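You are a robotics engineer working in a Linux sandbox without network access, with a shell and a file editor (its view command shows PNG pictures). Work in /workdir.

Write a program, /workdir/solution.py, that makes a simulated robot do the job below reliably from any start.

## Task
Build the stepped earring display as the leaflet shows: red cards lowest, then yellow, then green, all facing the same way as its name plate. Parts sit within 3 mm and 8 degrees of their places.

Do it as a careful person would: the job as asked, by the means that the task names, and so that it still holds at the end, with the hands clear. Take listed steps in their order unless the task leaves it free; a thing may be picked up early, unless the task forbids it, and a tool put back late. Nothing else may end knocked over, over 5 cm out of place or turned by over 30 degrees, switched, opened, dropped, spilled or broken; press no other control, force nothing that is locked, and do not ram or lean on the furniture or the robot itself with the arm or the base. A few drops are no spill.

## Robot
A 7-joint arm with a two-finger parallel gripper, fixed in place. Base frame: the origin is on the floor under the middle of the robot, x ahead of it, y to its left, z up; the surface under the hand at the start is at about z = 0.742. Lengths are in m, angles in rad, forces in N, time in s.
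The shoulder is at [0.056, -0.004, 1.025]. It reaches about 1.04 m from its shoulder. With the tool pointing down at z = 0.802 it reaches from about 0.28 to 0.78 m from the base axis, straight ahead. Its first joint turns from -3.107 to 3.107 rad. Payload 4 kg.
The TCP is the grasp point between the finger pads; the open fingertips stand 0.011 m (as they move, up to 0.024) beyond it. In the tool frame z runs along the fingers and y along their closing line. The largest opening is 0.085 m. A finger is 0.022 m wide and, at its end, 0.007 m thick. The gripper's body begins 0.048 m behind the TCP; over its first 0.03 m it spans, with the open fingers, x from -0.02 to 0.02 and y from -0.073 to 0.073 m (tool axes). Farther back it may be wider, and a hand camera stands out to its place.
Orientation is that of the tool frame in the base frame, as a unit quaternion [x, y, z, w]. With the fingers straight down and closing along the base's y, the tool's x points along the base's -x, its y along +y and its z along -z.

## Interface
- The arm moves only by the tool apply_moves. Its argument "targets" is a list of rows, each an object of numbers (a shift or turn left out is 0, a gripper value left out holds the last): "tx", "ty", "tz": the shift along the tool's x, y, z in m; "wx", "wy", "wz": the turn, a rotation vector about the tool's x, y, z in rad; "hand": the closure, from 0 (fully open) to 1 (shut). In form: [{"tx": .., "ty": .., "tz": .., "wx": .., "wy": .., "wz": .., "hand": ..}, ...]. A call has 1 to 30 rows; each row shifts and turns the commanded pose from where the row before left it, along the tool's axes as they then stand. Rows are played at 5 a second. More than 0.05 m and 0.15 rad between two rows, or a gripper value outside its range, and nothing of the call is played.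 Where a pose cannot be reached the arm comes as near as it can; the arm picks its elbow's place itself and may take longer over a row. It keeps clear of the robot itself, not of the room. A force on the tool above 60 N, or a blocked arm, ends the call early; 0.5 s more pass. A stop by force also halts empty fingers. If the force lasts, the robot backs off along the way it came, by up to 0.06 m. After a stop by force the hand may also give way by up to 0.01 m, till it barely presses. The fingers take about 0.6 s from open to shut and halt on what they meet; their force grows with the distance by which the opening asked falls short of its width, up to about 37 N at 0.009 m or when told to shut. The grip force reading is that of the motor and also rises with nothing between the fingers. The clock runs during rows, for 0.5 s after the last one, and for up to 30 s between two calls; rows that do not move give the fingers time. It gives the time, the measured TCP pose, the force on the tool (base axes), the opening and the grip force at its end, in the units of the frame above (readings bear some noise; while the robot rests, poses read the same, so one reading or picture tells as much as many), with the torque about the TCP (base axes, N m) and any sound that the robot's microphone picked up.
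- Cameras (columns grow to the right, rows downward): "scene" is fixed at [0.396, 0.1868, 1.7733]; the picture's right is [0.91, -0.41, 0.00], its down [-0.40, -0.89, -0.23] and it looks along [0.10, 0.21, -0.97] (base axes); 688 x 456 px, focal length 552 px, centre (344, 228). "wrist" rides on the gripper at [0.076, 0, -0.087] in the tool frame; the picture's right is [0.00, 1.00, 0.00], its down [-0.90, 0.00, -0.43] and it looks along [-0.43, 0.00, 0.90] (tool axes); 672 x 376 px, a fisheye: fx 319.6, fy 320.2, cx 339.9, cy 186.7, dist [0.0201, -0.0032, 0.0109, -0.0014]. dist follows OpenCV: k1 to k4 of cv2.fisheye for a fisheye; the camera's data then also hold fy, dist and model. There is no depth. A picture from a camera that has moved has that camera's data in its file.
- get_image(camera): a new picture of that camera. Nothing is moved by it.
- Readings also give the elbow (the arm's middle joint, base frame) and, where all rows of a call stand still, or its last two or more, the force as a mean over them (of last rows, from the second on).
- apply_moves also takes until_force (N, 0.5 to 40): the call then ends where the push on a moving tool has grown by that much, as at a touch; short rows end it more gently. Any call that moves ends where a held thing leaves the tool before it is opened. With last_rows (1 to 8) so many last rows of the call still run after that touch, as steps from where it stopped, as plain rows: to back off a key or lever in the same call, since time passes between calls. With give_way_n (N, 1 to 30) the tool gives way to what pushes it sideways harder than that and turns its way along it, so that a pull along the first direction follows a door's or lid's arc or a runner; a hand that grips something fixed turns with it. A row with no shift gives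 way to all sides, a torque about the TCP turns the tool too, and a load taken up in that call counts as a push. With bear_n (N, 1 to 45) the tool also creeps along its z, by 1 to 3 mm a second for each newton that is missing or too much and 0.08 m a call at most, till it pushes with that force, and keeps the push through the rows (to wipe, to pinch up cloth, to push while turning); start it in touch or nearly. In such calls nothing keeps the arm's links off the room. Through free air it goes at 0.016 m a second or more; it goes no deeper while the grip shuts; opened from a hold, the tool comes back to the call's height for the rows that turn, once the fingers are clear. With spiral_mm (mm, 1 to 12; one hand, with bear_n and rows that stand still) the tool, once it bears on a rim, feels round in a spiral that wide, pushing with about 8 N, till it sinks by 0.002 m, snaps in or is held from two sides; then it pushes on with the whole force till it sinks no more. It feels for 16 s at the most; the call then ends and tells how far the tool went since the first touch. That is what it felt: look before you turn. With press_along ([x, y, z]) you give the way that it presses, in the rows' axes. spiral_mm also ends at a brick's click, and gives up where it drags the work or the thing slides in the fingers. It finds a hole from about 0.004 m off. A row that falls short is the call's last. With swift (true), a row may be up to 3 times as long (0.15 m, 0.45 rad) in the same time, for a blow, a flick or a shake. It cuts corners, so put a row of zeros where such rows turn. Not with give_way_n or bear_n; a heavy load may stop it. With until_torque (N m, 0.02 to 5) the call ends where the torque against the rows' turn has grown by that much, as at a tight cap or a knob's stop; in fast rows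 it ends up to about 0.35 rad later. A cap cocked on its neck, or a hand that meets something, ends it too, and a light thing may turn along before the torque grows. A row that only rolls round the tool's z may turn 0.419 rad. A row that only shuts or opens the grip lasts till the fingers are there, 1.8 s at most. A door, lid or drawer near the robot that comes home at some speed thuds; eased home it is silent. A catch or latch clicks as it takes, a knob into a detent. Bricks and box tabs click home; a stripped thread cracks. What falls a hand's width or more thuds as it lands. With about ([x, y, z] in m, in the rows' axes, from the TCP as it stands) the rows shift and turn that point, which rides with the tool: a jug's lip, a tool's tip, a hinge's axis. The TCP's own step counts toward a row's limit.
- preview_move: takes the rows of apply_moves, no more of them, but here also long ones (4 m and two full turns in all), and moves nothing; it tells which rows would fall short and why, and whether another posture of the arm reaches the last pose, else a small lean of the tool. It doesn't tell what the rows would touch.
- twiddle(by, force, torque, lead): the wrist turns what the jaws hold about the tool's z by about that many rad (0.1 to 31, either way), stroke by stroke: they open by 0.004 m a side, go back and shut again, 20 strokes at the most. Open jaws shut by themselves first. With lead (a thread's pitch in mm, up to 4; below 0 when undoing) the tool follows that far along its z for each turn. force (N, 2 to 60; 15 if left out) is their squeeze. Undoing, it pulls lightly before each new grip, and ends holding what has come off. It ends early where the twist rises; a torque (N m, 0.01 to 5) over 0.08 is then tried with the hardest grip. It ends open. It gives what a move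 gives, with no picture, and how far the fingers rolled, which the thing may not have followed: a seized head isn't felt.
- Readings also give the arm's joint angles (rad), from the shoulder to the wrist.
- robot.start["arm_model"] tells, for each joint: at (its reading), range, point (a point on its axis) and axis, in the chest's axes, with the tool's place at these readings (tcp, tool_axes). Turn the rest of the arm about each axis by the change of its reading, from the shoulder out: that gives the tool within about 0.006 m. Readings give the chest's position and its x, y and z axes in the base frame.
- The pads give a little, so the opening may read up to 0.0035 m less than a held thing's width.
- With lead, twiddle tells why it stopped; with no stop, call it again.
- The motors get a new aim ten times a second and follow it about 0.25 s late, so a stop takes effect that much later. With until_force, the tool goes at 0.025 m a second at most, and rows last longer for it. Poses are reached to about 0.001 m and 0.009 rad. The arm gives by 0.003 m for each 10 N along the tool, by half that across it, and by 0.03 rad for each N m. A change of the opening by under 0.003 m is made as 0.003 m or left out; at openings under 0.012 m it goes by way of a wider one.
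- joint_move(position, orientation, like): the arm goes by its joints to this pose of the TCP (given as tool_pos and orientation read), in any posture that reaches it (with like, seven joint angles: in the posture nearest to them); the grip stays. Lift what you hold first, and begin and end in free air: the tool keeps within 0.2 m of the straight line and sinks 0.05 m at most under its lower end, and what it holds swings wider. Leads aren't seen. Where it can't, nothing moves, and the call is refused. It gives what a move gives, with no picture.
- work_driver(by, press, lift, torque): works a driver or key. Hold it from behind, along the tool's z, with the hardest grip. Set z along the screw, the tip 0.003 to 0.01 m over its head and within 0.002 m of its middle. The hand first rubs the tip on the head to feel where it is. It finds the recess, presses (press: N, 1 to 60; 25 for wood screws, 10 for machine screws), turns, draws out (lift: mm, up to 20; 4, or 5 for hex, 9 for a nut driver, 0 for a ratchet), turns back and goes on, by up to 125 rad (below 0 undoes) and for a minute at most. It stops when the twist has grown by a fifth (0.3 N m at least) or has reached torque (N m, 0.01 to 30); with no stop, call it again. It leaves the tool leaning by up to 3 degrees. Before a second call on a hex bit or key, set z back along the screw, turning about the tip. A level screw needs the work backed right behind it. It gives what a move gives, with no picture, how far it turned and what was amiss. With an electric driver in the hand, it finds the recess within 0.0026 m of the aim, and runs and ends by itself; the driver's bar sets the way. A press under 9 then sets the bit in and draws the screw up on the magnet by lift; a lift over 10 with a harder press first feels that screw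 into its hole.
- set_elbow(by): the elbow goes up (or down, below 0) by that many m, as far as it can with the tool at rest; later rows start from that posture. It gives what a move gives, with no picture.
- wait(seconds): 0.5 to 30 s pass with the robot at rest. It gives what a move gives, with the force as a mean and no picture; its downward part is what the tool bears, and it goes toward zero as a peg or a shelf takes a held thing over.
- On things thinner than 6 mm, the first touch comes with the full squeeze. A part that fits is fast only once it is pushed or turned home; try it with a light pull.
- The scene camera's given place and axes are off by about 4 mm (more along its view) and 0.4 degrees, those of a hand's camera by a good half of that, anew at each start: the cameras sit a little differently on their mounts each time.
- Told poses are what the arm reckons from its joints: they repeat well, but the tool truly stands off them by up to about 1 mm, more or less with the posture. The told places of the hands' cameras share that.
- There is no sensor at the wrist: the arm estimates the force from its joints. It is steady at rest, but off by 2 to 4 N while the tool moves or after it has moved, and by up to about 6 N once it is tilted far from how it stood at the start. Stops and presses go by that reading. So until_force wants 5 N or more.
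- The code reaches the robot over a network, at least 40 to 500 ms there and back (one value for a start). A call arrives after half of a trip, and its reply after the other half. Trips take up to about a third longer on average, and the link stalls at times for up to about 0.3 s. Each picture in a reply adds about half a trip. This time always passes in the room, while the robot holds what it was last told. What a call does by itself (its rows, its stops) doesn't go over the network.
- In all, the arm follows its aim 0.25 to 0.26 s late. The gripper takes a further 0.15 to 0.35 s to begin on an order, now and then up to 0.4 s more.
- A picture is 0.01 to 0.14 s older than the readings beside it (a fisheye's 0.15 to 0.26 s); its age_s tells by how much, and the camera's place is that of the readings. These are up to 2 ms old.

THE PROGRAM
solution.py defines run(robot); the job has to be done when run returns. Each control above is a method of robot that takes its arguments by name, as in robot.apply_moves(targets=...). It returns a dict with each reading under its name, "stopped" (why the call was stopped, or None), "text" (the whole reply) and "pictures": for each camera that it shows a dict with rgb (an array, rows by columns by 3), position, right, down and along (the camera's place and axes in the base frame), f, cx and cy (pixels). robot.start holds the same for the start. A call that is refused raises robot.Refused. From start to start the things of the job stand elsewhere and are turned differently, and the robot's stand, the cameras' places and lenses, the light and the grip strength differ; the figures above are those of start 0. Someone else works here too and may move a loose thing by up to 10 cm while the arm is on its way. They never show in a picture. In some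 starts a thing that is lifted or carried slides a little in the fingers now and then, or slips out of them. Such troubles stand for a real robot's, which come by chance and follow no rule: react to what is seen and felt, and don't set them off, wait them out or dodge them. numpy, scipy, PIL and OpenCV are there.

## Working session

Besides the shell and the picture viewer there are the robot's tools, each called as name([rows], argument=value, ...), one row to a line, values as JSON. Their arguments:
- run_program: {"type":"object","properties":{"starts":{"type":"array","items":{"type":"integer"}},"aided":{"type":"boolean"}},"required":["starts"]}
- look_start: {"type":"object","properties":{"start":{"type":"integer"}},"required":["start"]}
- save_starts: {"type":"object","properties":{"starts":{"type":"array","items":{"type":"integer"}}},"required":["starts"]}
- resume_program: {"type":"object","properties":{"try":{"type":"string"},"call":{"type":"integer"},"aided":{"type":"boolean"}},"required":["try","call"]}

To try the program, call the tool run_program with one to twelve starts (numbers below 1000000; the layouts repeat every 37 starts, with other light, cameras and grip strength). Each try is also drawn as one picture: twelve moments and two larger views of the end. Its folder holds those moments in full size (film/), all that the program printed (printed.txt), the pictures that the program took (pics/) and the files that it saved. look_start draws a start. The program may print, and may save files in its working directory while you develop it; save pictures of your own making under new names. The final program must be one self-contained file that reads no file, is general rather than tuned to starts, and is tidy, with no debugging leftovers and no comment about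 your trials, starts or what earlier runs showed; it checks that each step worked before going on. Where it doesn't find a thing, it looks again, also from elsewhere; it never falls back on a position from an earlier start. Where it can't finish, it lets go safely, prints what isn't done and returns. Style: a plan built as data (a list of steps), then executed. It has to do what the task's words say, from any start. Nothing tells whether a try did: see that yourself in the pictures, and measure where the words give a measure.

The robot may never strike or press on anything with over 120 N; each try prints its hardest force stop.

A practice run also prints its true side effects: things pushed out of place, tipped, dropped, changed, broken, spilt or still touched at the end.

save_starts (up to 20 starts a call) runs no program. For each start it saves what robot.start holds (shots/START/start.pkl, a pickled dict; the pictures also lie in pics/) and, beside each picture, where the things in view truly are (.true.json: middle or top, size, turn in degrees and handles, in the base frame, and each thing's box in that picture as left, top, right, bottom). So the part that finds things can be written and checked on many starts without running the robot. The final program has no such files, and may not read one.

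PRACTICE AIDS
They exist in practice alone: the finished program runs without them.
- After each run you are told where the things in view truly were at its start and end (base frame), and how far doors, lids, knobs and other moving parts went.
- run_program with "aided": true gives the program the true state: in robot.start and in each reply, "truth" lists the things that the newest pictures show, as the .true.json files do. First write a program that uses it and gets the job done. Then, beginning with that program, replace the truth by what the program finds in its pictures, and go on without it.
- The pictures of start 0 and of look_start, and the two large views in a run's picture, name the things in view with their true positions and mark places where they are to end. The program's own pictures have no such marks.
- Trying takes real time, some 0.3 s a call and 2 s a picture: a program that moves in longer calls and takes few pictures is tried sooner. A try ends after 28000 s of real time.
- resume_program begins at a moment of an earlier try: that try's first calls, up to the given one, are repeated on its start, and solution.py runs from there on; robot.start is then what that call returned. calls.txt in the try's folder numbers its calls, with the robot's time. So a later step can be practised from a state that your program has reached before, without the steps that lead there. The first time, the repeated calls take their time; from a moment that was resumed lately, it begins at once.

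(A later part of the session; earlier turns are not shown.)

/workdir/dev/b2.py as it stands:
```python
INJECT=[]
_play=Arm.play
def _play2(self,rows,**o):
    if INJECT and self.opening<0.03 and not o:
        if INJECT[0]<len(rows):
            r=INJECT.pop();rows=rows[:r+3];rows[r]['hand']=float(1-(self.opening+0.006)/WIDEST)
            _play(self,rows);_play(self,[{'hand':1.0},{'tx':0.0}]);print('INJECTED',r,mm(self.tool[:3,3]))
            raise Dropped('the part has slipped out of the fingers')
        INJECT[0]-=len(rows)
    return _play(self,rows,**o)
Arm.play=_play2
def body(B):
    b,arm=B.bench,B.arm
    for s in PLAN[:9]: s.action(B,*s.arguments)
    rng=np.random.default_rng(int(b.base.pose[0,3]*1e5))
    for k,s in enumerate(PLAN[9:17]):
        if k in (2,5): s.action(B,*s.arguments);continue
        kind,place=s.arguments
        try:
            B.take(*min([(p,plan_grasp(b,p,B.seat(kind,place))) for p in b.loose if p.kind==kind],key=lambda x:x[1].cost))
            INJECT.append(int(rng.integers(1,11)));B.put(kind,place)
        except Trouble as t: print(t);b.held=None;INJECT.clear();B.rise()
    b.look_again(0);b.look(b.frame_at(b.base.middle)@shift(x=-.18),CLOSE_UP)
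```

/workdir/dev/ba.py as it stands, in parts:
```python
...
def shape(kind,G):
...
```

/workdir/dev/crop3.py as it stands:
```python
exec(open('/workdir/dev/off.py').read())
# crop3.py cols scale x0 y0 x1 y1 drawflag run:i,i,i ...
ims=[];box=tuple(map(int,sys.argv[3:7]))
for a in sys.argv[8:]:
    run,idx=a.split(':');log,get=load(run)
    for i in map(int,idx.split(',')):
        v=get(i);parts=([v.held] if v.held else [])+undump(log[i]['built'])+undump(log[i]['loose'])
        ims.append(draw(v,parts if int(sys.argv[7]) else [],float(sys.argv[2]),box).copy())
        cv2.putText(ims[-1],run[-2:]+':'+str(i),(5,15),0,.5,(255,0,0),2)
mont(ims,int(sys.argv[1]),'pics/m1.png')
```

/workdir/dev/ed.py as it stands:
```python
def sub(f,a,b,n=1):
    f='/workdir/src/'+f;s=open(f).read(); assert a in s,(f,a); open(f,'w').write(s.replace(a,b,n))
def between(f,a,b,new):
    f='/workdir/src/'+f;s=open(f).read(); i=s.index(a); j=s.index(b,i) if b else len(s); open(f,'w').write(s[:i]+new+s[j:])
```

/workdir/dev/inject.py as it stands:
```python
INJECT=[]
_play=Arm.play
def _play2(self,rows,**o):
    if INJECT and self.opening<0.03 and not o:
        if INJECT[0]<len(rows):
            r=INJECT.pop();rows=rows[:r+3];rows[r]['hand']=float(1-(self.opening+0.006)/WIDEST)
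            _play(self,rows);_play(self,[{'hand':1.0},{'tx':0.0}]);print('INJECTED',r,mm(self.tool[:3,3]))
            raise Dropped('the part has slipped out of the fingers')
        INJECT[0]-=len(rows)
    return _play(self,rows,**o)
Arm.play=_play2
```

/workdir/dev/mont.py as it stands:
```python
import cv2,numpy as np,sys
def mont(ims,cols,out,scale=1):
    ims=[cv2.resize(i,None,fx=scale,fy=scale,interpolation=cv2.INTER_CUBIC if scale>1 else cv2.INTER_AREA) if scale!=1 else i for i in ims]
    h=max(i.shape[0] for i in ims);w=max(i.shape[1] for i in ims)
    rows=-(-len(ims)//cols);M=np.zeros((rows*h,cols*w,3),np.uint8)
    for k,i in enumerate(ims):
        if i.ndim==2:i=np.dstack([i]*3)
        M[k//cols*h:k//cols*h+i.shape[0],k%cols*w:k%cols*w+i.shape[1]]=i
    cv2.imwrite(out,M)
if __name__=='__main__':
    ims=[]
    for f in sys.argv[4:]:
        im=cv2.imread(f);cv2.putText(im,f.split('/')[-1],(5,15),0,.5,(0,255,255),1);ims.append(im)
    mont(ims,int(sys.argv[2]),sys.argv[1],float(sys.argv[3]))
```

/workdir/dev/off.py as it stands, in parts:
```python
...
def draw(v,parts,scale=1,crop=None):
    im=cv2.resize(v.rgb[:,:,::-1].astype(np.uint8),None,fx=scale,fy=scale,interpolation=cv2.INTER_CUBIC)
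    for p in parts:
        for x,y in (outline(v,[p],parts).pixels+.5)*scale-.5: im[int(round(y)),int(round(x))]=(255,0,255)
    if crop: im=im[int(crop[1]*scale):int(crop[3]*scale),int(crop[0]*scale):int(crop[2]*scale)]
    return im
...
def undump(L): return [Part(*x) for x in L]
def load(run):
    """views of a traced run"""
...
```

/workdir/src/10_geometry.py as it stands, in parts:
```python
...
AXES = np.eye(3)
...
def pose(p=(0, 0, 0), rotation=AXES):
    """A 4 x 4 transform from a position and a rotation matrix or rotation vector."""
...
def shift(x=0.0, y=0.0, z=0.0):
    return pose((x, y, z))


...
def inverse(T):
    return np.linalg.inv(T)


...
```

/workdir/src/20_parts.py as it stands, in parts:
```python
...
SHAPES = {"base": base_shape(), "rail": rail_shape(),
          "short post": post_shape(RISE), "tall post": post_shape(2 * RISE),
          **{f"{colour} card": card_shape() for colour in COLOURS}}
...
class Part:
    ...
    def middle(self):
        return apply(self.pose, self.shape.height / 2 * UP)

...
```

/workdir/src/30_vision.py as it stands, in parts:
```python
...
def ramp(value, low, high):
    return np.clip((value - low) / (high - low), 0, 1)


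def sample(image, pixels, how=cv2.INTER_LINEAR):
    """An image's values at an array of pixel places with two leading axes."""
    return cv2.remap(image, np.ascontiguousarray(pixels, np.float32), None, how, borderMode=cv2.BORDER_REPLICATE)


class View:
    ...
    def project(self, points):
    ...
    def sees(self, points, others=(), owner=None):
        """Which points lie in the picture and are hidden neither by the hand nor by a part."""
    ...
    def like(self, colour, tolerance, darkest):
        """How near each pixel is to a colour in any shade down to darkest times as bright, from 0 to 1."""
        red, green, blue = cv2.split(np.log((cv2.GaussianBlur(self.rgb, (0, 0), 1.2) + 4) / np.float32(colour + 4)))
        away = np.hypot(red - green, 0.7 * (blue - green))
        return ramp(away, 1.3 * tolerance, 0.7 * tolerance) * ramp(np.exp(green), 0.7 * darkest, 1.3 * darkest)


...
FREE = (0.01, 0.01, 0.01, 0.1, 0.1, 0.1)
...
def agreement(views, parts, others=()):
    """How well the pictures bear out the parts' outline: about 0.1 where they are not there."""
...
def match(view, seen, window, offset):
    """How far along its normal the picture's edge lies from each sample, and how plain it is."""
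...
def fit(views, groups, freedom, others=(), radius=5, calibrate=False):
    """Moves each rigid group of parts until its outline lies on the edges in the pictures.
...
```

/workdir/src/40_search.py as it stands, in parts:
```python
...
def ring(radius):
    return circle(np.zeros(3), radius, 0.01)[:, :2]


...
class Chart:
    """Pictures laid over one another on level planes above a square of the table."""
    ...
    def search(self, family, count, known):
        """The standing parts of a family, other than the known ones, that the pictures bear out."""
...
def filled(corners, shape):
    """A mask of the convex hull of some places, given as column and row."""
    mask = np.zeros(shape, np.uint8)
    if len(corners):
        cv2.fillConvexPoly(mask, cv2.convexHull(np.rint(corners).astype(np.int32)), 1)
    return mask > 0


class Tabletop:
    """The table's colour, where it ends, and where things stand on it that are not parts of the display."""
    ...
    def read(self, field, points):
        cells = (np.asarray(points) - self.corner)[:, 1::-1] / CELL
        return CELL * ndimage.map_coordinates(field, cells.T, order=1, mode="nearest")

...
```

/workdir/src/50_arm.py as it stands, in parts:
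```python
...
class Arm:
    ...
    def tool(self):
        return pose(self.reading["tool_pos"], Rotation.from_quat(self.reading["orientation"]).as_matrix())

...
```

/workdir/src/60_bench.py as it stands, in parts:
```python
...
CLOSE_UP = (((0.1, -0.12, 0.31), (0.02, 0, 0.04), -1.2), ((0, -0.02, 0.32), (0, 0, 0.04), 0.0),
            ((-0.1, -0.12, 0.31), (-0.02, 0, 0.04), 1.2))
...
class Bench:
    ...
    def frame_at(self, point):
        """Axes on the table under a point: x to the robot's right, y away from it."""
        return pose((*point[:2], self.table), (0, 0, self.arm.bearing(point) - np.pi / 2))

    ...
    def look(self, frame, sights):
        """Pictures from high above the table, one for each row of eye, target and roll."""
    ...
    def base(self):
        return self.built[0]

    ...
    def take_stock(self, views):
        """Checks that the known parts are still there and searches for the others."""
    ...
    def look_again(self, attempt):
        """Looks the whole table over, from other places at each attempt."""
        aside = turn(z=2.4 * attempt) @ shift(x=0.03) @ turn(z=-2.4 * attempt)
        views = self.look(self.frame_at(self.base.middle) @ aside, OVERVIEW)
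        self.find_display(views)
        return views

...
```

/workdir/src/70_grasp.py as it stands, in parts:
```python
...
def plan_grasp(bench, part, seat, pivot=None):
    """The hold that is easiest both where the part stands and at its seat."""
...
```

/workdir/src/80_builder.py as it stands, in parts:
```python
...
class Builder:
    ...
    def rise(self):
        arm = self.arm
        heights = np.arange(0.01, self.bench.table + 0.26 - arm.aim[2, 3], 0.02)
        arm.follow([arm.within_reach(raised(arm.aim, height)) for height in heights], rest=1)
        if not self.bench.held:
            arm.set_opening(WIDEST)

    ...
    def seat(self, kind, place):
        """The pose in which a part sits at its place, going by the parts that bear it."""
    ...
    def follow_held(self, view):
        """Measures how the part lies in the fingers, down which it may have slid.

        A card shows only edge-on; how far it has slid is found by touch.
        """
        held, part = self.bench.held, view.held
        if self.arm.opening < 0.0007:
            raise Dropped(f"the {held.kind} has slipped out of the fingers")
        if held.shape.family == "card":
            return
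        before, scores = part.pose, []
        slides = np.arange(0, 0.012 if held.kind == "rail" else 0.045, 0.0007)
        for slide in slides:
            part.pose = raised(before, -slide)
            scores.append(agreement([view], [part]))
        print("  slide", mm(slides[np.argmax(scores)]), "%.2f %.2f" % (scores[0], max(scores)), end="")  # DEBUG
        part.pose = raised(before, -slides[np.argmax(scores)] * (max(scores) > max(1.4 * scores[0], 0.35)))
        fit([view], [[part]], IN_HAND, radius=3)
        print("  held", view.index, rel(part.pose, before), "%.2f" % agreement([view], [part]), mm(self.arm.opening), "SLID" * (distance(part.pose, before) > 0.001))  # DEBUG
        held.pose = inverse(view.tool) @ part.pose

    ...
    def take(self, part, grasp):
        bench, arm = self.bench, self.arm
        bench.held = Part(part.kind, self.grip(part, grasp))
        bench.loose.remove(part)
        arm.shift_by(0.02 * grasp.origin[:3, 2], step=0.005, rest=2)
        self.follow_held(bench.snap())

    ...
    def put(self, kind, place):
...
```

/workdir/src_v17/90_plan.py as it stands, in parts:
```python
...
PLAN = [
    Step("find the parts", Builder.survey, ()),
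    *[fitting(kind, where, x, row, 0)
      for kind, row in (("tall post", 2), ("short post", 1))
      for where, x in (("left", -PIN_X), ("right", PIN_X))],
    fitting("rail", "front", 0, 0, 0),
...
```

```bash
cd /workdir && grep -B6 "Error" runs/020_start45/out.txt | cut -c1-200;  grep -A4 "^  File" runs/020_start45/out.txt | tail -8 | cut -c1-200; grep -A32 "^short post .-0.1" runs/020_start50/out.txt | cut -c1-150
```

```text
  File "solution.py", line 1213, in rise
    arm.follow([arm.within_reach(raised(arm.aim, height)) for height in heights], rest=1)
    ~~~~~~~~~~^^^^^^^^^^^^^^^^^^^^^^^^^^^^^^^^^^^^^^^^^^^^^^^^^^^^^^^^^^^^^^^^^^^^^^^^^^^
  File "solution.py", line 866, in follow
    raise Trouble("the arm fell short of its goal")
<run_path>.Trouble: the arm fell short of its goal
 t: 402.9
tool_pos: [0.2606, 0.5467, 1.0594]
short post [-0.1   0.    0.02] 133.1
 take cost 0.5 pitch -0 lean 0.0 0.0
  part 25 [-0.1 -0.5 -0.1 -0.   0.  -0.1] 0.81
  part 26 [-0.2  0.1 -0.   0.   0.  -0. ] 0.60
  shut 21.6 [2.5, -0.8, 1.5]
  slide 0.0 0.44 0.44  held 27 [-0.5 -0.1  0.   0.6 -0.5 -0. ] 0.50 21.6 
  slide 21.7 -0.03 0.33  held 28 [ 0.1  0.  -0.   0.1  0.1  0. ] -0.03 21.6 
  display [ 1.5  0.7  0.8 -0.  -0.   1.2] 0.73
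  slide 20.3 -0.00 0.31  held 29 [-0.2 -0.1  0.   0.2 -0.1  0. ] 0.00 21.6 
  display [-0.2 -0.4 -0.1  0.  -0.   0.8] 0.71
  down [-0.1 -0.  21.5 -2.2  1.9 -4.9] [1.5, -1.0, 0.7] [0.16, 0.57, 0.01]
  slide 19.6 0.01 0.31  held 30 [-0.1 -0.1  0.   0.3 -0.1 -0. ] 0.01 21.6 
  display [-0.1  0.1  0.2  0.  -0.   0.2] 0.70
  down [ 0.1 -0.  21.6 -3.1  0.2  3.3] [2.1, 0.0, 2.4] [-0.17, 0.36, 0.1]
  slide 19.6 0.02 0.33  held 31 [-0.1  0.   0.  -0.  -0.1  0. ] 0.02 21.6 
  display [-0.2  0.   0.4  0.   0.  -0.1] 0.73
  down [ 0.1 -0.1 21.   7.6  4.6  3.4] [1.7, -0.3, 1.7] [-0.02, 0.19, 0.17]
  slide 21.7 0.02 0.30  held 32 [ 0.   0.  -0.  -0.1  0.  -0. ] 0.02 21.6 
  display [-0.2  0.3 -0.   0.   0.   0.5] 0.74
  down [-0.2  0.1 20.8  2.  -6.2 -5.4] [2.7, -1.3, 0.7] [0.11, 0.49, 0.17]
  slide 21.0 0.02 0.34  held 33 [ 0. -0. -0.  0.  0.  0.] 0.02 21.6 
  display [-0.  -0.4 -0.   0.   0.  -0.4] 0.72
  down [ 0.2  0.4 21.  -2.   1.8  3.4] [2.2, -1.0, 0.1] [0.01, 0.52, 0.19]
TROUBLE the short post does not go into its seat
  stock 13  []
  slide 21.7 -0.02 0.37  held 42 [  0.2   0.  -21.7  -0.   -0.    0. ] 0.37 21.6 SLID
  display [ 0.   0.1  0.2 -0.  -0.   1.5] 0.74
  slide 0.0 0.28 0.28  held 43 [-0.1 -0.2  0.   0.6 -0.2  0. ] 0.30 21.6 
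  display [ 0.4 -0.3  0.6  0.   0.   0.3] 0.78
  down [ 0.3  0.1 -0.7  1.8 -0.8  1.8] [1.8, 0.4, 0.0] [-0.14, 0.45, -0.02]
 PLACED 45 [ 0. -0. -0. -0. -0. -0.] 0.05 0.17
 PLACED 53 [ 0.1 -0.4 -0.1  0.  -0.  -0. ] -0.08 -0.14
  stock 13 RESCUE missing ['short post']
```

```bash
cd /workdir && cat > /tmp/e.py <<'E'
exec(open('/workdir/dev/ed.py').read())
sub('80_builder.py','(max(scores) > max(1.4 * scores[0], 0.35))','(max(scores) > max(scores[0] + 0.15, 0.2))')
E
python /tmp/e.py; sed -i "s/;print('INJECTED'/;self.aim=self.tool;print('INJECTED'/" dev/inject.py
cat > dev/at.py <<'E'
# at.py run -> for each step: call number before it and first log index in it
import sys,glob,pickle,re
for r in sys.argv[1:]:
    d=glob.glob('/workdir/runs/'+r)[-1];log=pickle.load(open(d+'/log.pkl','rb'))
    calls=[(int(l.split()[0]),float(l.split()[1])) for l in open(d+'/calls.txt') if l[0].isdigit()]
    out=[]
    for l in open(d+'/out.txt'):
        if re.match(r'(tall|short|rail|red|green|yellow) ',l):
            t=float(l.split()[-1]);out.append('%s c%d/i%d'%(l[:2],max(n for n,u in calls if u<=t+.01),min([i for i,e in enumerate(log) if e['t']>t+.01]+[999])))
    print(r,*out)
E
python dev/at.py '020*t45' '020*t105' '018*t50' '018*t85' '018*t67' '018*t84'
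cat dev/inject.py > dev/b2.py; cat >> dev/b2.py <<'E'
def body(B):
    b,arm=B.bench,B.arm
    B.rise();b.take_stock(b.look_again(0))
    rng=np.random.default_rng(int(b.base.pose[0,3]*1e5))
    for k,s in enumerate(PLAN[9:17]):
        if k in (2,5): s.action(B,*s.arguments);continue
        kind,place=s.arguments
        try:
            B.take(*min([(p,plan_grasp(b,p,B.seat(kind,place))) for p in b.loose if p.kind==kind],key=lambda x:x[1].cost))
            INJECT.append(int(rng.integers(1,11)));B.put(kind,place)
        except Trouble as t:
            print(t);b.held=None;INJECT.clear();at=arm.tool[:3,3];B.rise();b.look(b.frame_at(at),CLOSE_UP)
    b.look_again(0);b.look(b.frame_at(b.base.middle)@shift(x=-.18),CLOSE_UP)
E
python dev/mk.py dev/b2.py '020*t45:60' '020*t105:66'
```

```text
020*t45 ta c22/i11 ta c43/i18 sh c63/i25 sh c84/i32 ra c104/i39 ra c125/i46 ra c146/i53
020*t105 ta c28/i13 ta c48/i20 sh c68/i27 sh c88/i34 ra c109/i41 ra c144/i52 ra c165/i59
018*t50 ta c22/i11 ta c43/i18 sh c63/i25 sh c83/i32 ra c103/i39 ra c124/i46 ra c145/i53 gr c167/i60 gr c217/i78 gr c238/i85 ye c313/i117 ye c335/i124 ye c356/i131 re c377/i138 re c398/i145 re c423/i153
018*t85 ta c28/i13 ta c48/i20 sh c68/i27 sh c89/i34 ra c109/i41 ra c144/i52 ra c165/i59 gr c186/i66 gr c208/i73 gr c234/i81 ye c257/i88 ye c310/i106 ye c347/i118 re c422/i150 re c466/i163 re c488/i170
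018*t67 ta c22/i11 ta c43/i18 sh c63/i25 sh c83/i32 ra c103/i39 ra c124/i46 ra c145/i53 gr c167/i60 gr c200/i71 gr c221/i78 ye c243/i85 ye c268/i93 ye c290/i100 re c312/i107 re c346/i118 re c367/i125
018*t84 ta c22/i11 ta c43/i18 sh c63/i25 sh c83/i32 ra c103/i39 ra c139/i50 ra c167/i59 gr c196/i68 gr c229/i79 gr c251/i86 ye c279/i95 ye c304/i103 ye c325/i110 re c347/i117 re c369/i124 re c390/i131
```

```bash
cd /workdir && python dev/mk.py dev/b2.py '018*t67:60' '018*t85:66' '018*t84:68'; python - <<'E'
import pickle
for r,i in((67,60),(85,66),(84,68)): print(pickle.load(open(f'/workdir/runs/018_start{r}/log.pkl','rb'))[i]['t'])
E
```

```text
363.8
386.2
422.3
```

resume_program(try="018_start67", call=167)

```text
start 67: the program ran to its end; ended at 767 s after 205 calls; force stops 0; side effects: none; picture: runs/021_start67/film.png
truly, at the start (base frame, m): display base middle [0.343, 0.487, 0.762], turned -36.0 degrees; short post middle [0.46, 0.227, 0.769], turned -105.0 degrees; short post middle [0.441, 0.328, 0.769], turned 81.0 degrees; tall post middle [0.501, 0.42, 0.784], turned -85.0 degrees; tall post middle [0.352, 0.208, 0.784], turned -58.0 degrees; card rail middle [0.206, 0.289, 0.755], turned -38.0 degrees; card rail middle [0.253, 0.326, 0.755], turned -39.0 degrees; card rail middle [0.28, 0.381, 0.755], turned -35.0 degrees; red earring card middle [0.059, 0.6, 0.782], turned -38.0 degrees; red earring card middle [0.044, 0.459, 0.782], turned -38.0 degrees; red earring card middle [0.156, 0.6, 0.782], turned -38.0 degrees; yellow earring card middle [-0.015, 0.506, 0.782], turned -38.0 degrees; yellow earring card middle [0.119, 0.553, 0.782], turned -38.0 degrees; yellow earring card middle [0.134, 0.694, 0.782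], turned -38.0 degrees; green earring card middle [0.022, 0.553, 0.782], turned -38.0 degrees; green earring card middle [0.096, 0.647, 0.782], turned -38.0 degrees
truly, at the end (base frame, m): display base middle [0.343, 0.487, 0.762], turned -36.0 degrees; short post middle [0.427, 0.425, 0.785], turned 174.0 degrees; short post middle [0.258, 0.548, 0.785], turned 75.0 degrees; tall post middle [0.29, 0.592, 0.8], turned -76.0 degrees; tall post middle [0.46, 0.469, 0.8], turned -34.0 degrees; card rail middle [0.375, 0.531, 0.831], turned 144.0 degrees; card rail middle [0.343, 0.487, 0.801], turned -36.0 degrees; card rail middle [0.311, 0.442, 0.771], turned 144.0 degrees; red earring card middle [0.138, 0.565, 0.793], turned -38.0 degrees; red earring card middle [0.219, 0.508, 0.809], turned -35.0 degrees; red earring card middle [0.156, 0.6, 0.782], turned -38.0 degrees; yellow earring card middle [0.394, 0.451, 0.828], turned -36.0 degrees; yellow earring card middle [0.187, 0.536, 0.756], turned -55.0 degrees; yellow earring card middle [0.176, 0.701, 0.759], turned 80.0 degrees; green earring card middle [0.425, 0.494, 0.858], turned -36.0 degrees; green earring card middle [0.121, 0.659, 0.764], turned -47.0 degrees
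cpu 11 pics 69
```

resume_program(try="018_start85", call=186)

```text
start 85: the program ran to its end; ended at 781 s after 214 calls; force stops 0; side effects: none; picture: runs/022_start85/film.png
truly, at the start (base frame, m): display base middle [0.581, 0.45, 0.758], turned 136.0 degrees; short post middle [0.607, 0.21, 0.765], turned 118.0 degrees; short post middle [0.69, 0.319, 0.765], turned 97.0 degrees; tall post middle [0.657, 0.134, 0.78], turned -132.0 degrees; tall post middle [0.502, 0.233, 0.78], turned -108.0 degrees; card rail middle [0.35, 0.359, 0.751], turned -53.0 degrees; card rail middle [0.405, 0.378, 0.751], turned -49.0 degrees; card rail middle [0.433, 0.429, 0.751], turned -47.0 degrees; red earring card middle [0.299, 0.647, 0.778], turned -49.0 degrees; red earring card middle [0.258, 0.511, 0.778], turned -49.0 degrees; red earring card middle [0.394, 0.628, 0.778], turned -49.0 degrees; yellow earring card middle [0.208, 0.569, 0.778], turned -49.0 degrees; yellow earring card middle [0.349, 0.589, 0.778], turned -49.0 degrees; yellow earring card middle [0.391, 0.725, 0.778], turned -49.0 degrees; green earring card middle [0.254, 0.608, 0.778], turned -49.0 degrees; green earring card middle [0.345, 0.686, 0.778], turned -49.0 degrees
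truly, at the end (base frame, m): display base middle [0.553, 0.422, 0.758], turned 136.0 degrees; short post middle [0.478, 0.495, 0.781], turned -61.0 degrees; short post middle [0.629, 0.35, 0.781], turned -112.0 degrees; tall post middle [0.44, 0.455, 0.796], turned -101.0 degrees; tall post middle [0.591, 0.31, 0.796], turned 14.0 degrees; card rail middle [0.516, 0.383, 0.827], turned -44.0 degrees; card rail middle [0.553, 0.423, 0.797], turned -44.0 degrees; card rail middle [0.591, 0.462, 0.767], turned 136.0 degrees; red earring card middle [0.379, 0.619, 0.789], turned -15.0 degrees; red earring card middle [0.435, 0.542, 0.75], turned -36.0 degrees; red earring card middle [0.394, 0.628, 0.778], turned -49.0 degrees; yellow earring card middle [0.33, 0.55, 0.789], turned -4.0 degrees; yellow earring card middle [0.393, 0.533, 0.748], turned 6.0 degrees; yellow earring card middle [0.508, 0.465, 0.824], turned 136.0 degrees; green earring card middle [0.453, 0.528, 0.753], turned -133.0 degrees; green earring card middle [0.471, 0.425, 0.854], turned 136.0 degrees
cpu 13 pics 72
```

resume_program(try="018_start84", call=196)

```text
start 84: the program ran to its end; ended at 833 s after 215 calls; force stops 0; side effects: none; picture: runs/023_start84/film.png
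truly, at the start (base frame, m): display base middle [0.697, 0.311, 0.753], turned -61.0 degrees; short post middle [0.828, 0.114, 0.76], turned 130.0 degrees; short post middle [0.905, 0.015, 0.76], turned -65.0 degrees; tall post middle [0.737, 0.067, 0.775], turned 174.0 degrees; tall post middle [0.686, -0.016, 0.775], turned -7.0 degrees; card rail middle [0.465, 0.191, 0.746], turned 120.0 degrees; card rail middle [0.539, 0.164, 0.746], turned -58.0 degrees; card rail middle [0.561, 0.248, 0.746], turned -60.0 degrees; red earring card middle [0.467, 0.504, 0.773], turned -59.0 degrees; red earring card middle [0.403, 0.377, 0.773], turned -59.0 degrees; red earring card middle [0.558, 0.469, 0.773], turned -59.0 degrees; yellow earring card middle [0.364, 0.442, 0.773], turned -59.0 degrees; yellow earring card middle [0.506, 0.438, 0.773], turned -59.0 degrees; yellow earring card middle [0.57, 0.565, 0.773], turned -59.0 degrees; green earring card middle [0.416, 0.473, 0.773], turned -59.0 degrees; green earring card middle [0.518, 0.535, 0.773], turned -59.0 degrees
truly, at the end (base frame, m): display base middle [0.665, 0.288, 0.753], turned -61.0 degrees; short post middle [0.614, 0.38, 0.776], turned -142.0 degrees; short post middle [0.716, 0.197, 0.776], turned -79.0 degrees; tall post middle [0.662, 0.407, 0.791], turned 173.0 degrees; tall post middle [0.764, 0.224, 0.791], turned -8.0 degrees; card rail middle [0.713, 0.315, 0.822], turned -61.0 degrees; card rail middle [0.665, 0.289, 0.792], turned 119.0 degrees; card rail middle [0.617, 0.261, 0.762], turned -61.0 degrees; red earring card middle [0.587, 0.36, 0.77], turned 60.0 degrees; red earring card middle [0.578, 0.366, 0.769], turned -56.0 degrees; red earring card middle [0.558,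 0.469, 0.773], turned -59.0 degrees; yellow earring card middle [0.449, 0.46, 0.757], turned -50.0 degrees; yellow earring card middle [0.486, 0.426, 0.757], turned -60.0 degrees; yellow earring card middle [0.693, 0.234, 0.819], turned -61.0 degrees; green earring card middle [0.441, 0.484, 0.755], turned -59.0 degrees; green earring card middle [0.741, 0.26, 0.849], turned -61.0 degrees
cpu 13 pics 73
```

```bash
cd /workdir && grep -h INJECTED runs/02[123]*/out.txt | tr '\n' ' '; python dev/crop3.py 2 1.4 100 0 600 300 0 '021*:67,68' '022*:70,71' '023*:71,72'
```

```text
INJECTED 8 [280.1 599.6 922.7] INJECTED 1 [124.4 641.7 910.5] INJECTED 9 [247.7 555.2 922.9] INJECTED 5 [237.3 600.7 922.4] INJECTED 10 [215.9 510.6 893. ] INJECTED 5 [184.7 539.  912. ] INJECTED 2 [279.3 597.8 906.4] INJECTED 8 [370.3 515.  906.2] INJECTED 10 [335.7 544.2 906. ] INJECTED 9 [423.6 546.9 907.3] INJECTED 8 [348.3 508.3 911.6] INJECTED 8 [386.1 612.8 906.5] INJECTED 1 [480.  404.4 902.4] INJECTED 2 [464.8 458.1 902.6] INJECTED 4 [470.3 434.  903.2] INJECTED 2 [548.3 414.3 901.8] INJECTED 10 [560.7 362.2 886.1] INJECTED 6 [568.5 361.7 886.2] 
```

View /workdir/pics/m1.png

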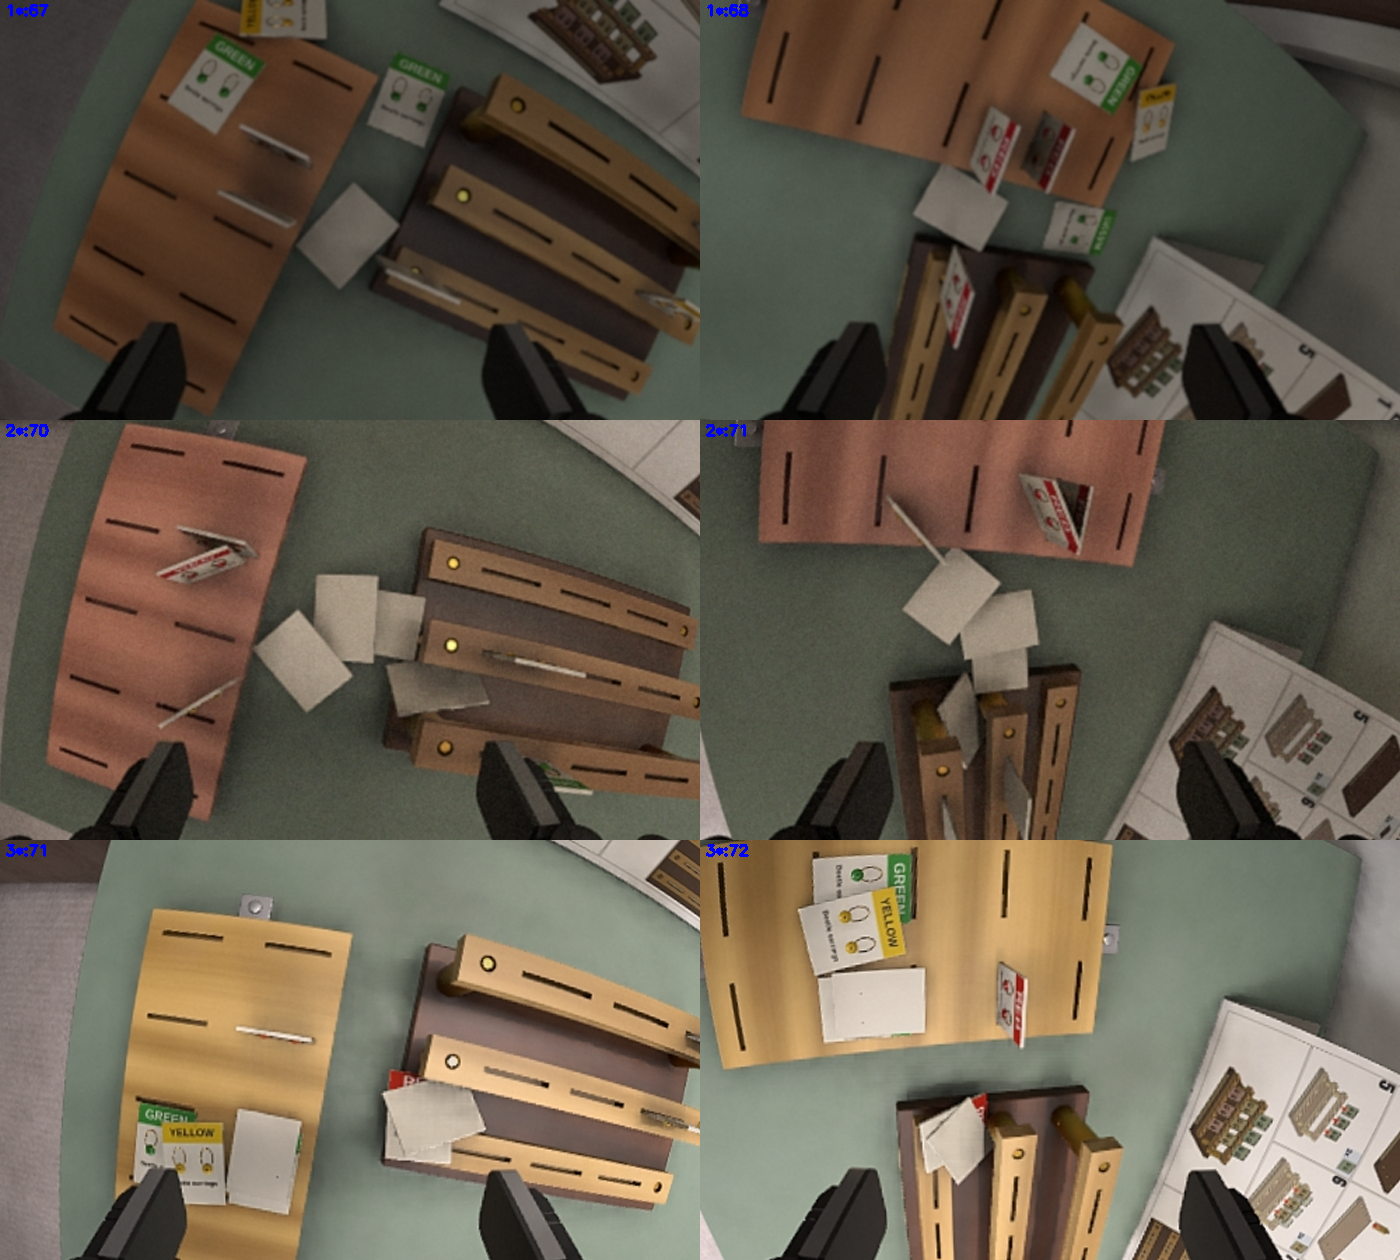

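```bash
cd /workdir && cat > src/45_fallen.py <<'E'
# ---------------------------------------------------------------- finding a part that has fallen

VOXEL = 0.004
CARD_STOCK = np.array([1.2, 1.0, 0.96])     # a card's colour as a multiple of the table's


def paint_of(view, kind, table_colour, others):
    """How much each pixel looks like a part of this kind, leaving out the known ones."""
    family = SHAPES[kind].family
    if family == "post":
        paint = view.paint["yellow"].copy()
    else:
        paint = view.like(table_colour * CARD_STOCK, 0.15, 0.6) * (1 - view.like(table_colour, 0.08, 0.3))
        paint *= 0.4 + 0.6 * ramp(view.rgb[..., 1] / table_colour[1], 0.6, 1.5)
    for part in others:
        if part.shape.family == family:
            paint[filled(view.project(part.skin), paint.shape)] = 0.1
    return cv2.GaussianBlur(paint.astype(np.float32), (0, 0), 1.5)


def cloud(views, paints, cells, others):
    """For each cell in space, the mean paint of the pictures that it shows in."""
    points = cells.reshape(-1, 3)
    votes = np.array([sample(paint, view.project(cells.reshape(len(cells), -1, 3))).ravel()
                      for view, paint in zip(views, paints)])
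    likely = np.flatnonzero(votes.sum(0) > 1.0)
    seen = np.array([view.sees(points[likely], others) for view in views])
    field = np.zeros(len(points))
    field[likely] = (votes[:, likely] * seen).sum(0) / (seen.sum(0) + 1.5)
    return field.reshape(cells.shape[:3])


def feelers(kind):
    """Points round a part's middle with their weights: above 0 within the part, below 0 beside it."""
    half = SHAPES[kind].height / 2
    if SHAPES[kind].family == "post":
        inner = [(*place, z) for place in ring(0.006)[::3] for z in np.linspace(0.003 - half, half - 0.003, 5)]
        inner += [(0, 0, half + z) for z in (0.004, 0.008, 0.011)]
        outer = [(*place, z) for place in ring(0.019)[::2] for z in (0.004 - half, 0, half - 0.004, half + 0.006)]
    else:
        inner = list(itertools.product(np.linspace(-0.018, 0.018, 4), [0], np.linspace(-0.026, 0.026, 6)))
        outer = [*itertools.product((-0.028, 0.028), [0], np.linspace(-0.026, 0.026, 4)),
                 *itertools.product((-0.018, 0, 0.018), [0], (-0.036, 0.036)),
                 *itertools.product((-0.018, 0.018), (-0.012, 0.012), (-0.026, 0.026))]
    return np.array(inner + outer), np.repeat([1 / len(inner), -0.7 / len(outer)], [len(inner), len(outer)])


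def rough_poses(field, corner, kind):
    """Poses in which a part fills one of the dense places of a cloud, by a random search."""
    points, weights = feelers(kind)
    random = np.random.default_rng(0)
    smooth = ndimage.gaussian_filter(field ** 2, 2)
    peaks = np.argwhere((smooth == ndimage.maximum_filter(smooth, 13)) & (smooth > 0.005))
    for peak in sorted(peaks, key=lambda cell: -smooth[tuple(cell)])[:5]:
        turns = Rotation.from_quat(random.normal(size=(300, 4)))
        middles, best = np.tile(peak * VOXEL, (len(turns), 1)), np.full(len(turns), -np.inf)
        for scale in np.geomspace(1, 0.06, 120):
            new_turns = Rotation.from_rotvec(random.normal(0, 0.35 * scale, middles.shape)) * turns
            new_middles = middles + random.normal(0, 0.009 * scale, middles.shape)
            places = (new_turns.as_matrix() @ points.T + new_middles[..., None]) / VOXEL
            score = ndimage.map_coordinates(field, places.transpose(1, 0, 2), order=1) @ weights
            better = (score > best)[:, None]
            turns = Rotation.from_quat(np.where(better, new_turns.as_quat(), turns.as_quat()))
            middles, best = np.where(better, new_middles, middles), np.maximum(score, best)
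        kept = []
        for i in np.argsort(-best):
            T = pose(corner + middles[i], turns[i].as_matrix()) @ shift(z=-SHAPES[kind].height / 2)
            if len(kept) < 3 and all(abs(T[:3, 2] @ other[:3, 2]) < 0.93 for other in kept):
                kept.append(T)
        yield from kept


def turned_over(part):
    """The poses in which a part has the same outline or, for a post, nearly the same."""
    half = shift(z=part.shape.height / 2)
    return [part.pose @ half @ pose(rotation=spin) @ inverse(half) for spin in (np.zeros(3), *np.pi * AXES)]


def find_fallen(views, kind, near, table_colour, others):
    """A post or a card that lies in any pose near a point on the table, or None."""
    corner = near - [0.16, 0.16, VOXEL]
    cells = corner + VOXEL * np.stack(np.indices((80, 80, 42)), -1)
    field = cloud(views, [paint_of(view, kind, table_colour, others) for view in views], cells, others)
    found = []
    for guess in rough_poses(field, corner, kind):
        starts = turned_over(Part(kind, guess))[:2] if kind.endswith("post") else [guess]
        for start, along in itertools.product(starts, (-0.007, 0, 0.007)):
            found.append(Part(kind, start @ shift(z=along)))
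            fit(views, [found[-1:]], FREE, others, radius=4)
    found.sort(key=lambda part: -agreement(views, [part], others))
    for part in found[:6]:
        fit(views, [[part]], FREE, others, radius=2)
    found.sort(key=lambda part: -agreement(views, [part], others))
    return found
E
cat > dev/t11.py <<'E'
exec(open('/workdir/dev/off.py').read())
import re
ims=[]
def case(views,kind,near,e,colour):
    others=undump(e['built'])+undump(e['loose']);t=time.time()
    F=find_fallen(views,kind,np.array([*near[:2],e['table']]),colour,others)
    K=[]
    for p in F:
        if all(np.linalg.norm(p.middle-q.middle)>.004 for q in K): K.append(p)
    print(len(ims),kind,'%.0fs'%(time.time()-t),*['%.2f z%.0f %s|'%(agreement(views,[p],others),1000*(p.middle[2]-e['table']),p.pose[2,:3].round(1)) for p in K[:3]],flush=True)
    v=views[-2];c=np.clip(v.project(K[0].middle),(70,70),(600,305));ims.append(draw(v,K[:1],1.7,(*(c-70),*(c+70)))[:236,:236])
for r in sys.argv[1:]:
    log,get=load(r);d=glob.glob('runs/'+r)[-1]
    ov=[i for i,e in enumerate(log) if 'look_again' in e['tag']]
    if '020*t50' in r: ov=ov[8:]
    V=[get(i) for i in ov[:8]];e=log[ov[7]];built=undump(e['built'])
    colour=Tabletop(Chart(V,built[0].pose[:3,3],.3),built).colour
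    inj=re.findall(r'INJECTED \d+ \[(.*)\]',open(d+'/out.txt').read())
    if inj:
        idx=[i for i,e in enumerate(log) if e['tag'].endswith('body/look')]
        for k,s in enumerate(inj): case([get(i) for i in idx[3*k:3*k+3]],'red card',np.array(s.split(),float)/1000,log[idx[3*k]],colour)
    else:
        h=[x for x in log[:ov[0]] if x['held']][-1];m=[l for l in open(d+'/moves.txt') if 'left the tool' in l]
        near=np.array(m[0].split('[')[1].split(']')[0].split(),float)/1000 if m else h['tool'][:3,3]
        case(V[:3]+V[4:7]+V[3:4]+V[7:],h['held'][0],near,e,colour)
mont(ims,6,'pics/m1.png')
E
python -W ignore dev/t11.py '018*t85' '018*t50' '016*t9' '017*t41' '020*t50' '020*t62' '021*' '022*' '023*'
```

```text
0 yellow card 11s 0.89 z2 [-0.  1. -0.]| 0.37 z0 [-0.  -1.  -0.3]| 0.36 z4 [-0.  -1.  -0.3]|
1 green card 11s 0.72 z-1 [-0.   1.  -0.1]| 0.65 z0 [0.1 1.  0.1]| 0.59 z3 [0. 1. 0.]|
2 short post 12s 0.60 z11 [-0.6  0.8 -0. ]| 0.45 z36 [ 0.7  0.4 -0.6]| 0.40 z4 [0.6 0.6 0.4]|
3 tall post 16s 0.66 z27 [-0.9 -0.5 -0. ]| 0.40 z33 [ 0.  -1.  -0.3]| 0.33 z29 [ 0.   1.  -0.3]|
4 short post 17s 0.58 z27 [-0.8 -0.6  0. ]| 0.34 z27 [-0.8 -0.6 -0.2]| 0.23 z33 [-0.8 -0.5 -0.4]|
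5 tall post 17s 0.69 z23 [ 0.3  0.8 -0.5]| 0.32 z17 [-0.2  0.7 -0.7]| 0.22 z22 [-0.1  0.6 -0.8]|
6 red card 4s 0.71 z-7 [ 0.  -0.9  0.4]| 0.50 z142 [ 0.3 -0.9 -0.3]| 0.48 z154 [ 0.4 -0.9 -0.3]|
7 red card 3s 0.65 z-6 [-0.1 -0.9  0.4]| 0.61 z-2 [-0.1 -0.9  0.4]| 0.56 z6 [-0.   0.8  0.6]|
8 red card 4s 0.87 z10 [-0.2  1.   0.1]| 0.48 z83 [-0.3  0.8  0.6]| 0.36 z74 [-0.2  0.8  0.6]|
9 red card 4s 0.88 z10 [ 0.2  1.  -0.1]| 0.63 z-8 [-0.1  0.9  0.4]| 0.63 z-0 [0.1 0.9 0.4]|
10 red card 4s 0.71 z10 [ 0.3 -1.   0.1]| 0.66 z-0 [-0.  -0.9 -0.4]| 0.58 z4 [-0.  -0.9 -0.4]|
11 red card 3s 0.80 z10 [ 0.3  1.  -0.1]| 0.67 z14 [-0.1  0.9 -0.4]| 0.63 z20 [-0.1  0.9 -0.4]|
12 red card 4s 0.67 z-5 [ 0.7 -0.4 -0.6]| 0.41 z30 [ 0.7 -0.1 -0.7]| 0.40 z27 [ 0.7 -0.1 -0.7]|
13 red card 4s 0.85 z11 [-0.   1.   0.3]| 0.51 z1 [ 0.2 -0.9 -0.3]| 0.23 z154 [ 0.5  0.1 -0.9]|
14 red card 4s 0.86 z11 [0.  0.9 0.3]| 0.56 z-0 [0.3 0.9 0.3]| 0.46 z19 [0.1 0.7 0.7]|
15 red card 3s 0.81 z11 [ 0.  -1.   0.3]| 0.52 z7 [-0.  -0.9  0.4]| 0.48 z21 [-0.1 -0.7  0.7]|
16 red card 4s 0.83 z4 [-0.2  1.  -0.1]| 0.45 z1 [-0.5 -0.9  0.1]| 0.41 z11 [-0.4 -0.9  0. ]|
17 red card 4s 0.79 z6 [-0.2 -1.   0. ]| 0.25 z6 [-0.2  1.  -0.2]| 0.24 z138 [-0.9 -0.3 -0. ]|
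18 red card 4s 0.47 z6 [-0.  -0.8 -0.6]| 0.35 z-7 [-0.1  0.3  1. ]| 0.25 z-11 [-0.6  0.7  0.3]|
19 red card 4s 0.70 z12 [-0.2 -1.   0.2]| 0.59 z5 [-0.1  0.8 -0.5]| 0.54 z11 [-0.1  0.8 -0.6]|
20 red card 4s 0.53 z2 [ 0.2 -0.7 -0.7]| 0.46 z15 [ 0.1 -0.8 -0.6]| 0.45 z10 [ 0.1 -0.7 -0.7]|
21 red card 4s 0.57 z11 [ 0.  -0.9  0.4]| 0.52 z6 [ 0.  -0.8  0.6]| 0.44 z129 [0.  0.7 0.7]|
22 red card 4s 0.73 z32 [-0.  -0.9  0.5]| 0.61 z37 [-0.  -0.8  0.6]| 0.59 z15 [-0.   1.  -0.3]|
23 red card 4s 0.55 z16 [-0.1 -1.   0.2]| 0.51 z30 [-0.1 -0.8 -0.5]| 0.42 z37 [ 0.2 -1.  -0. ]|
```

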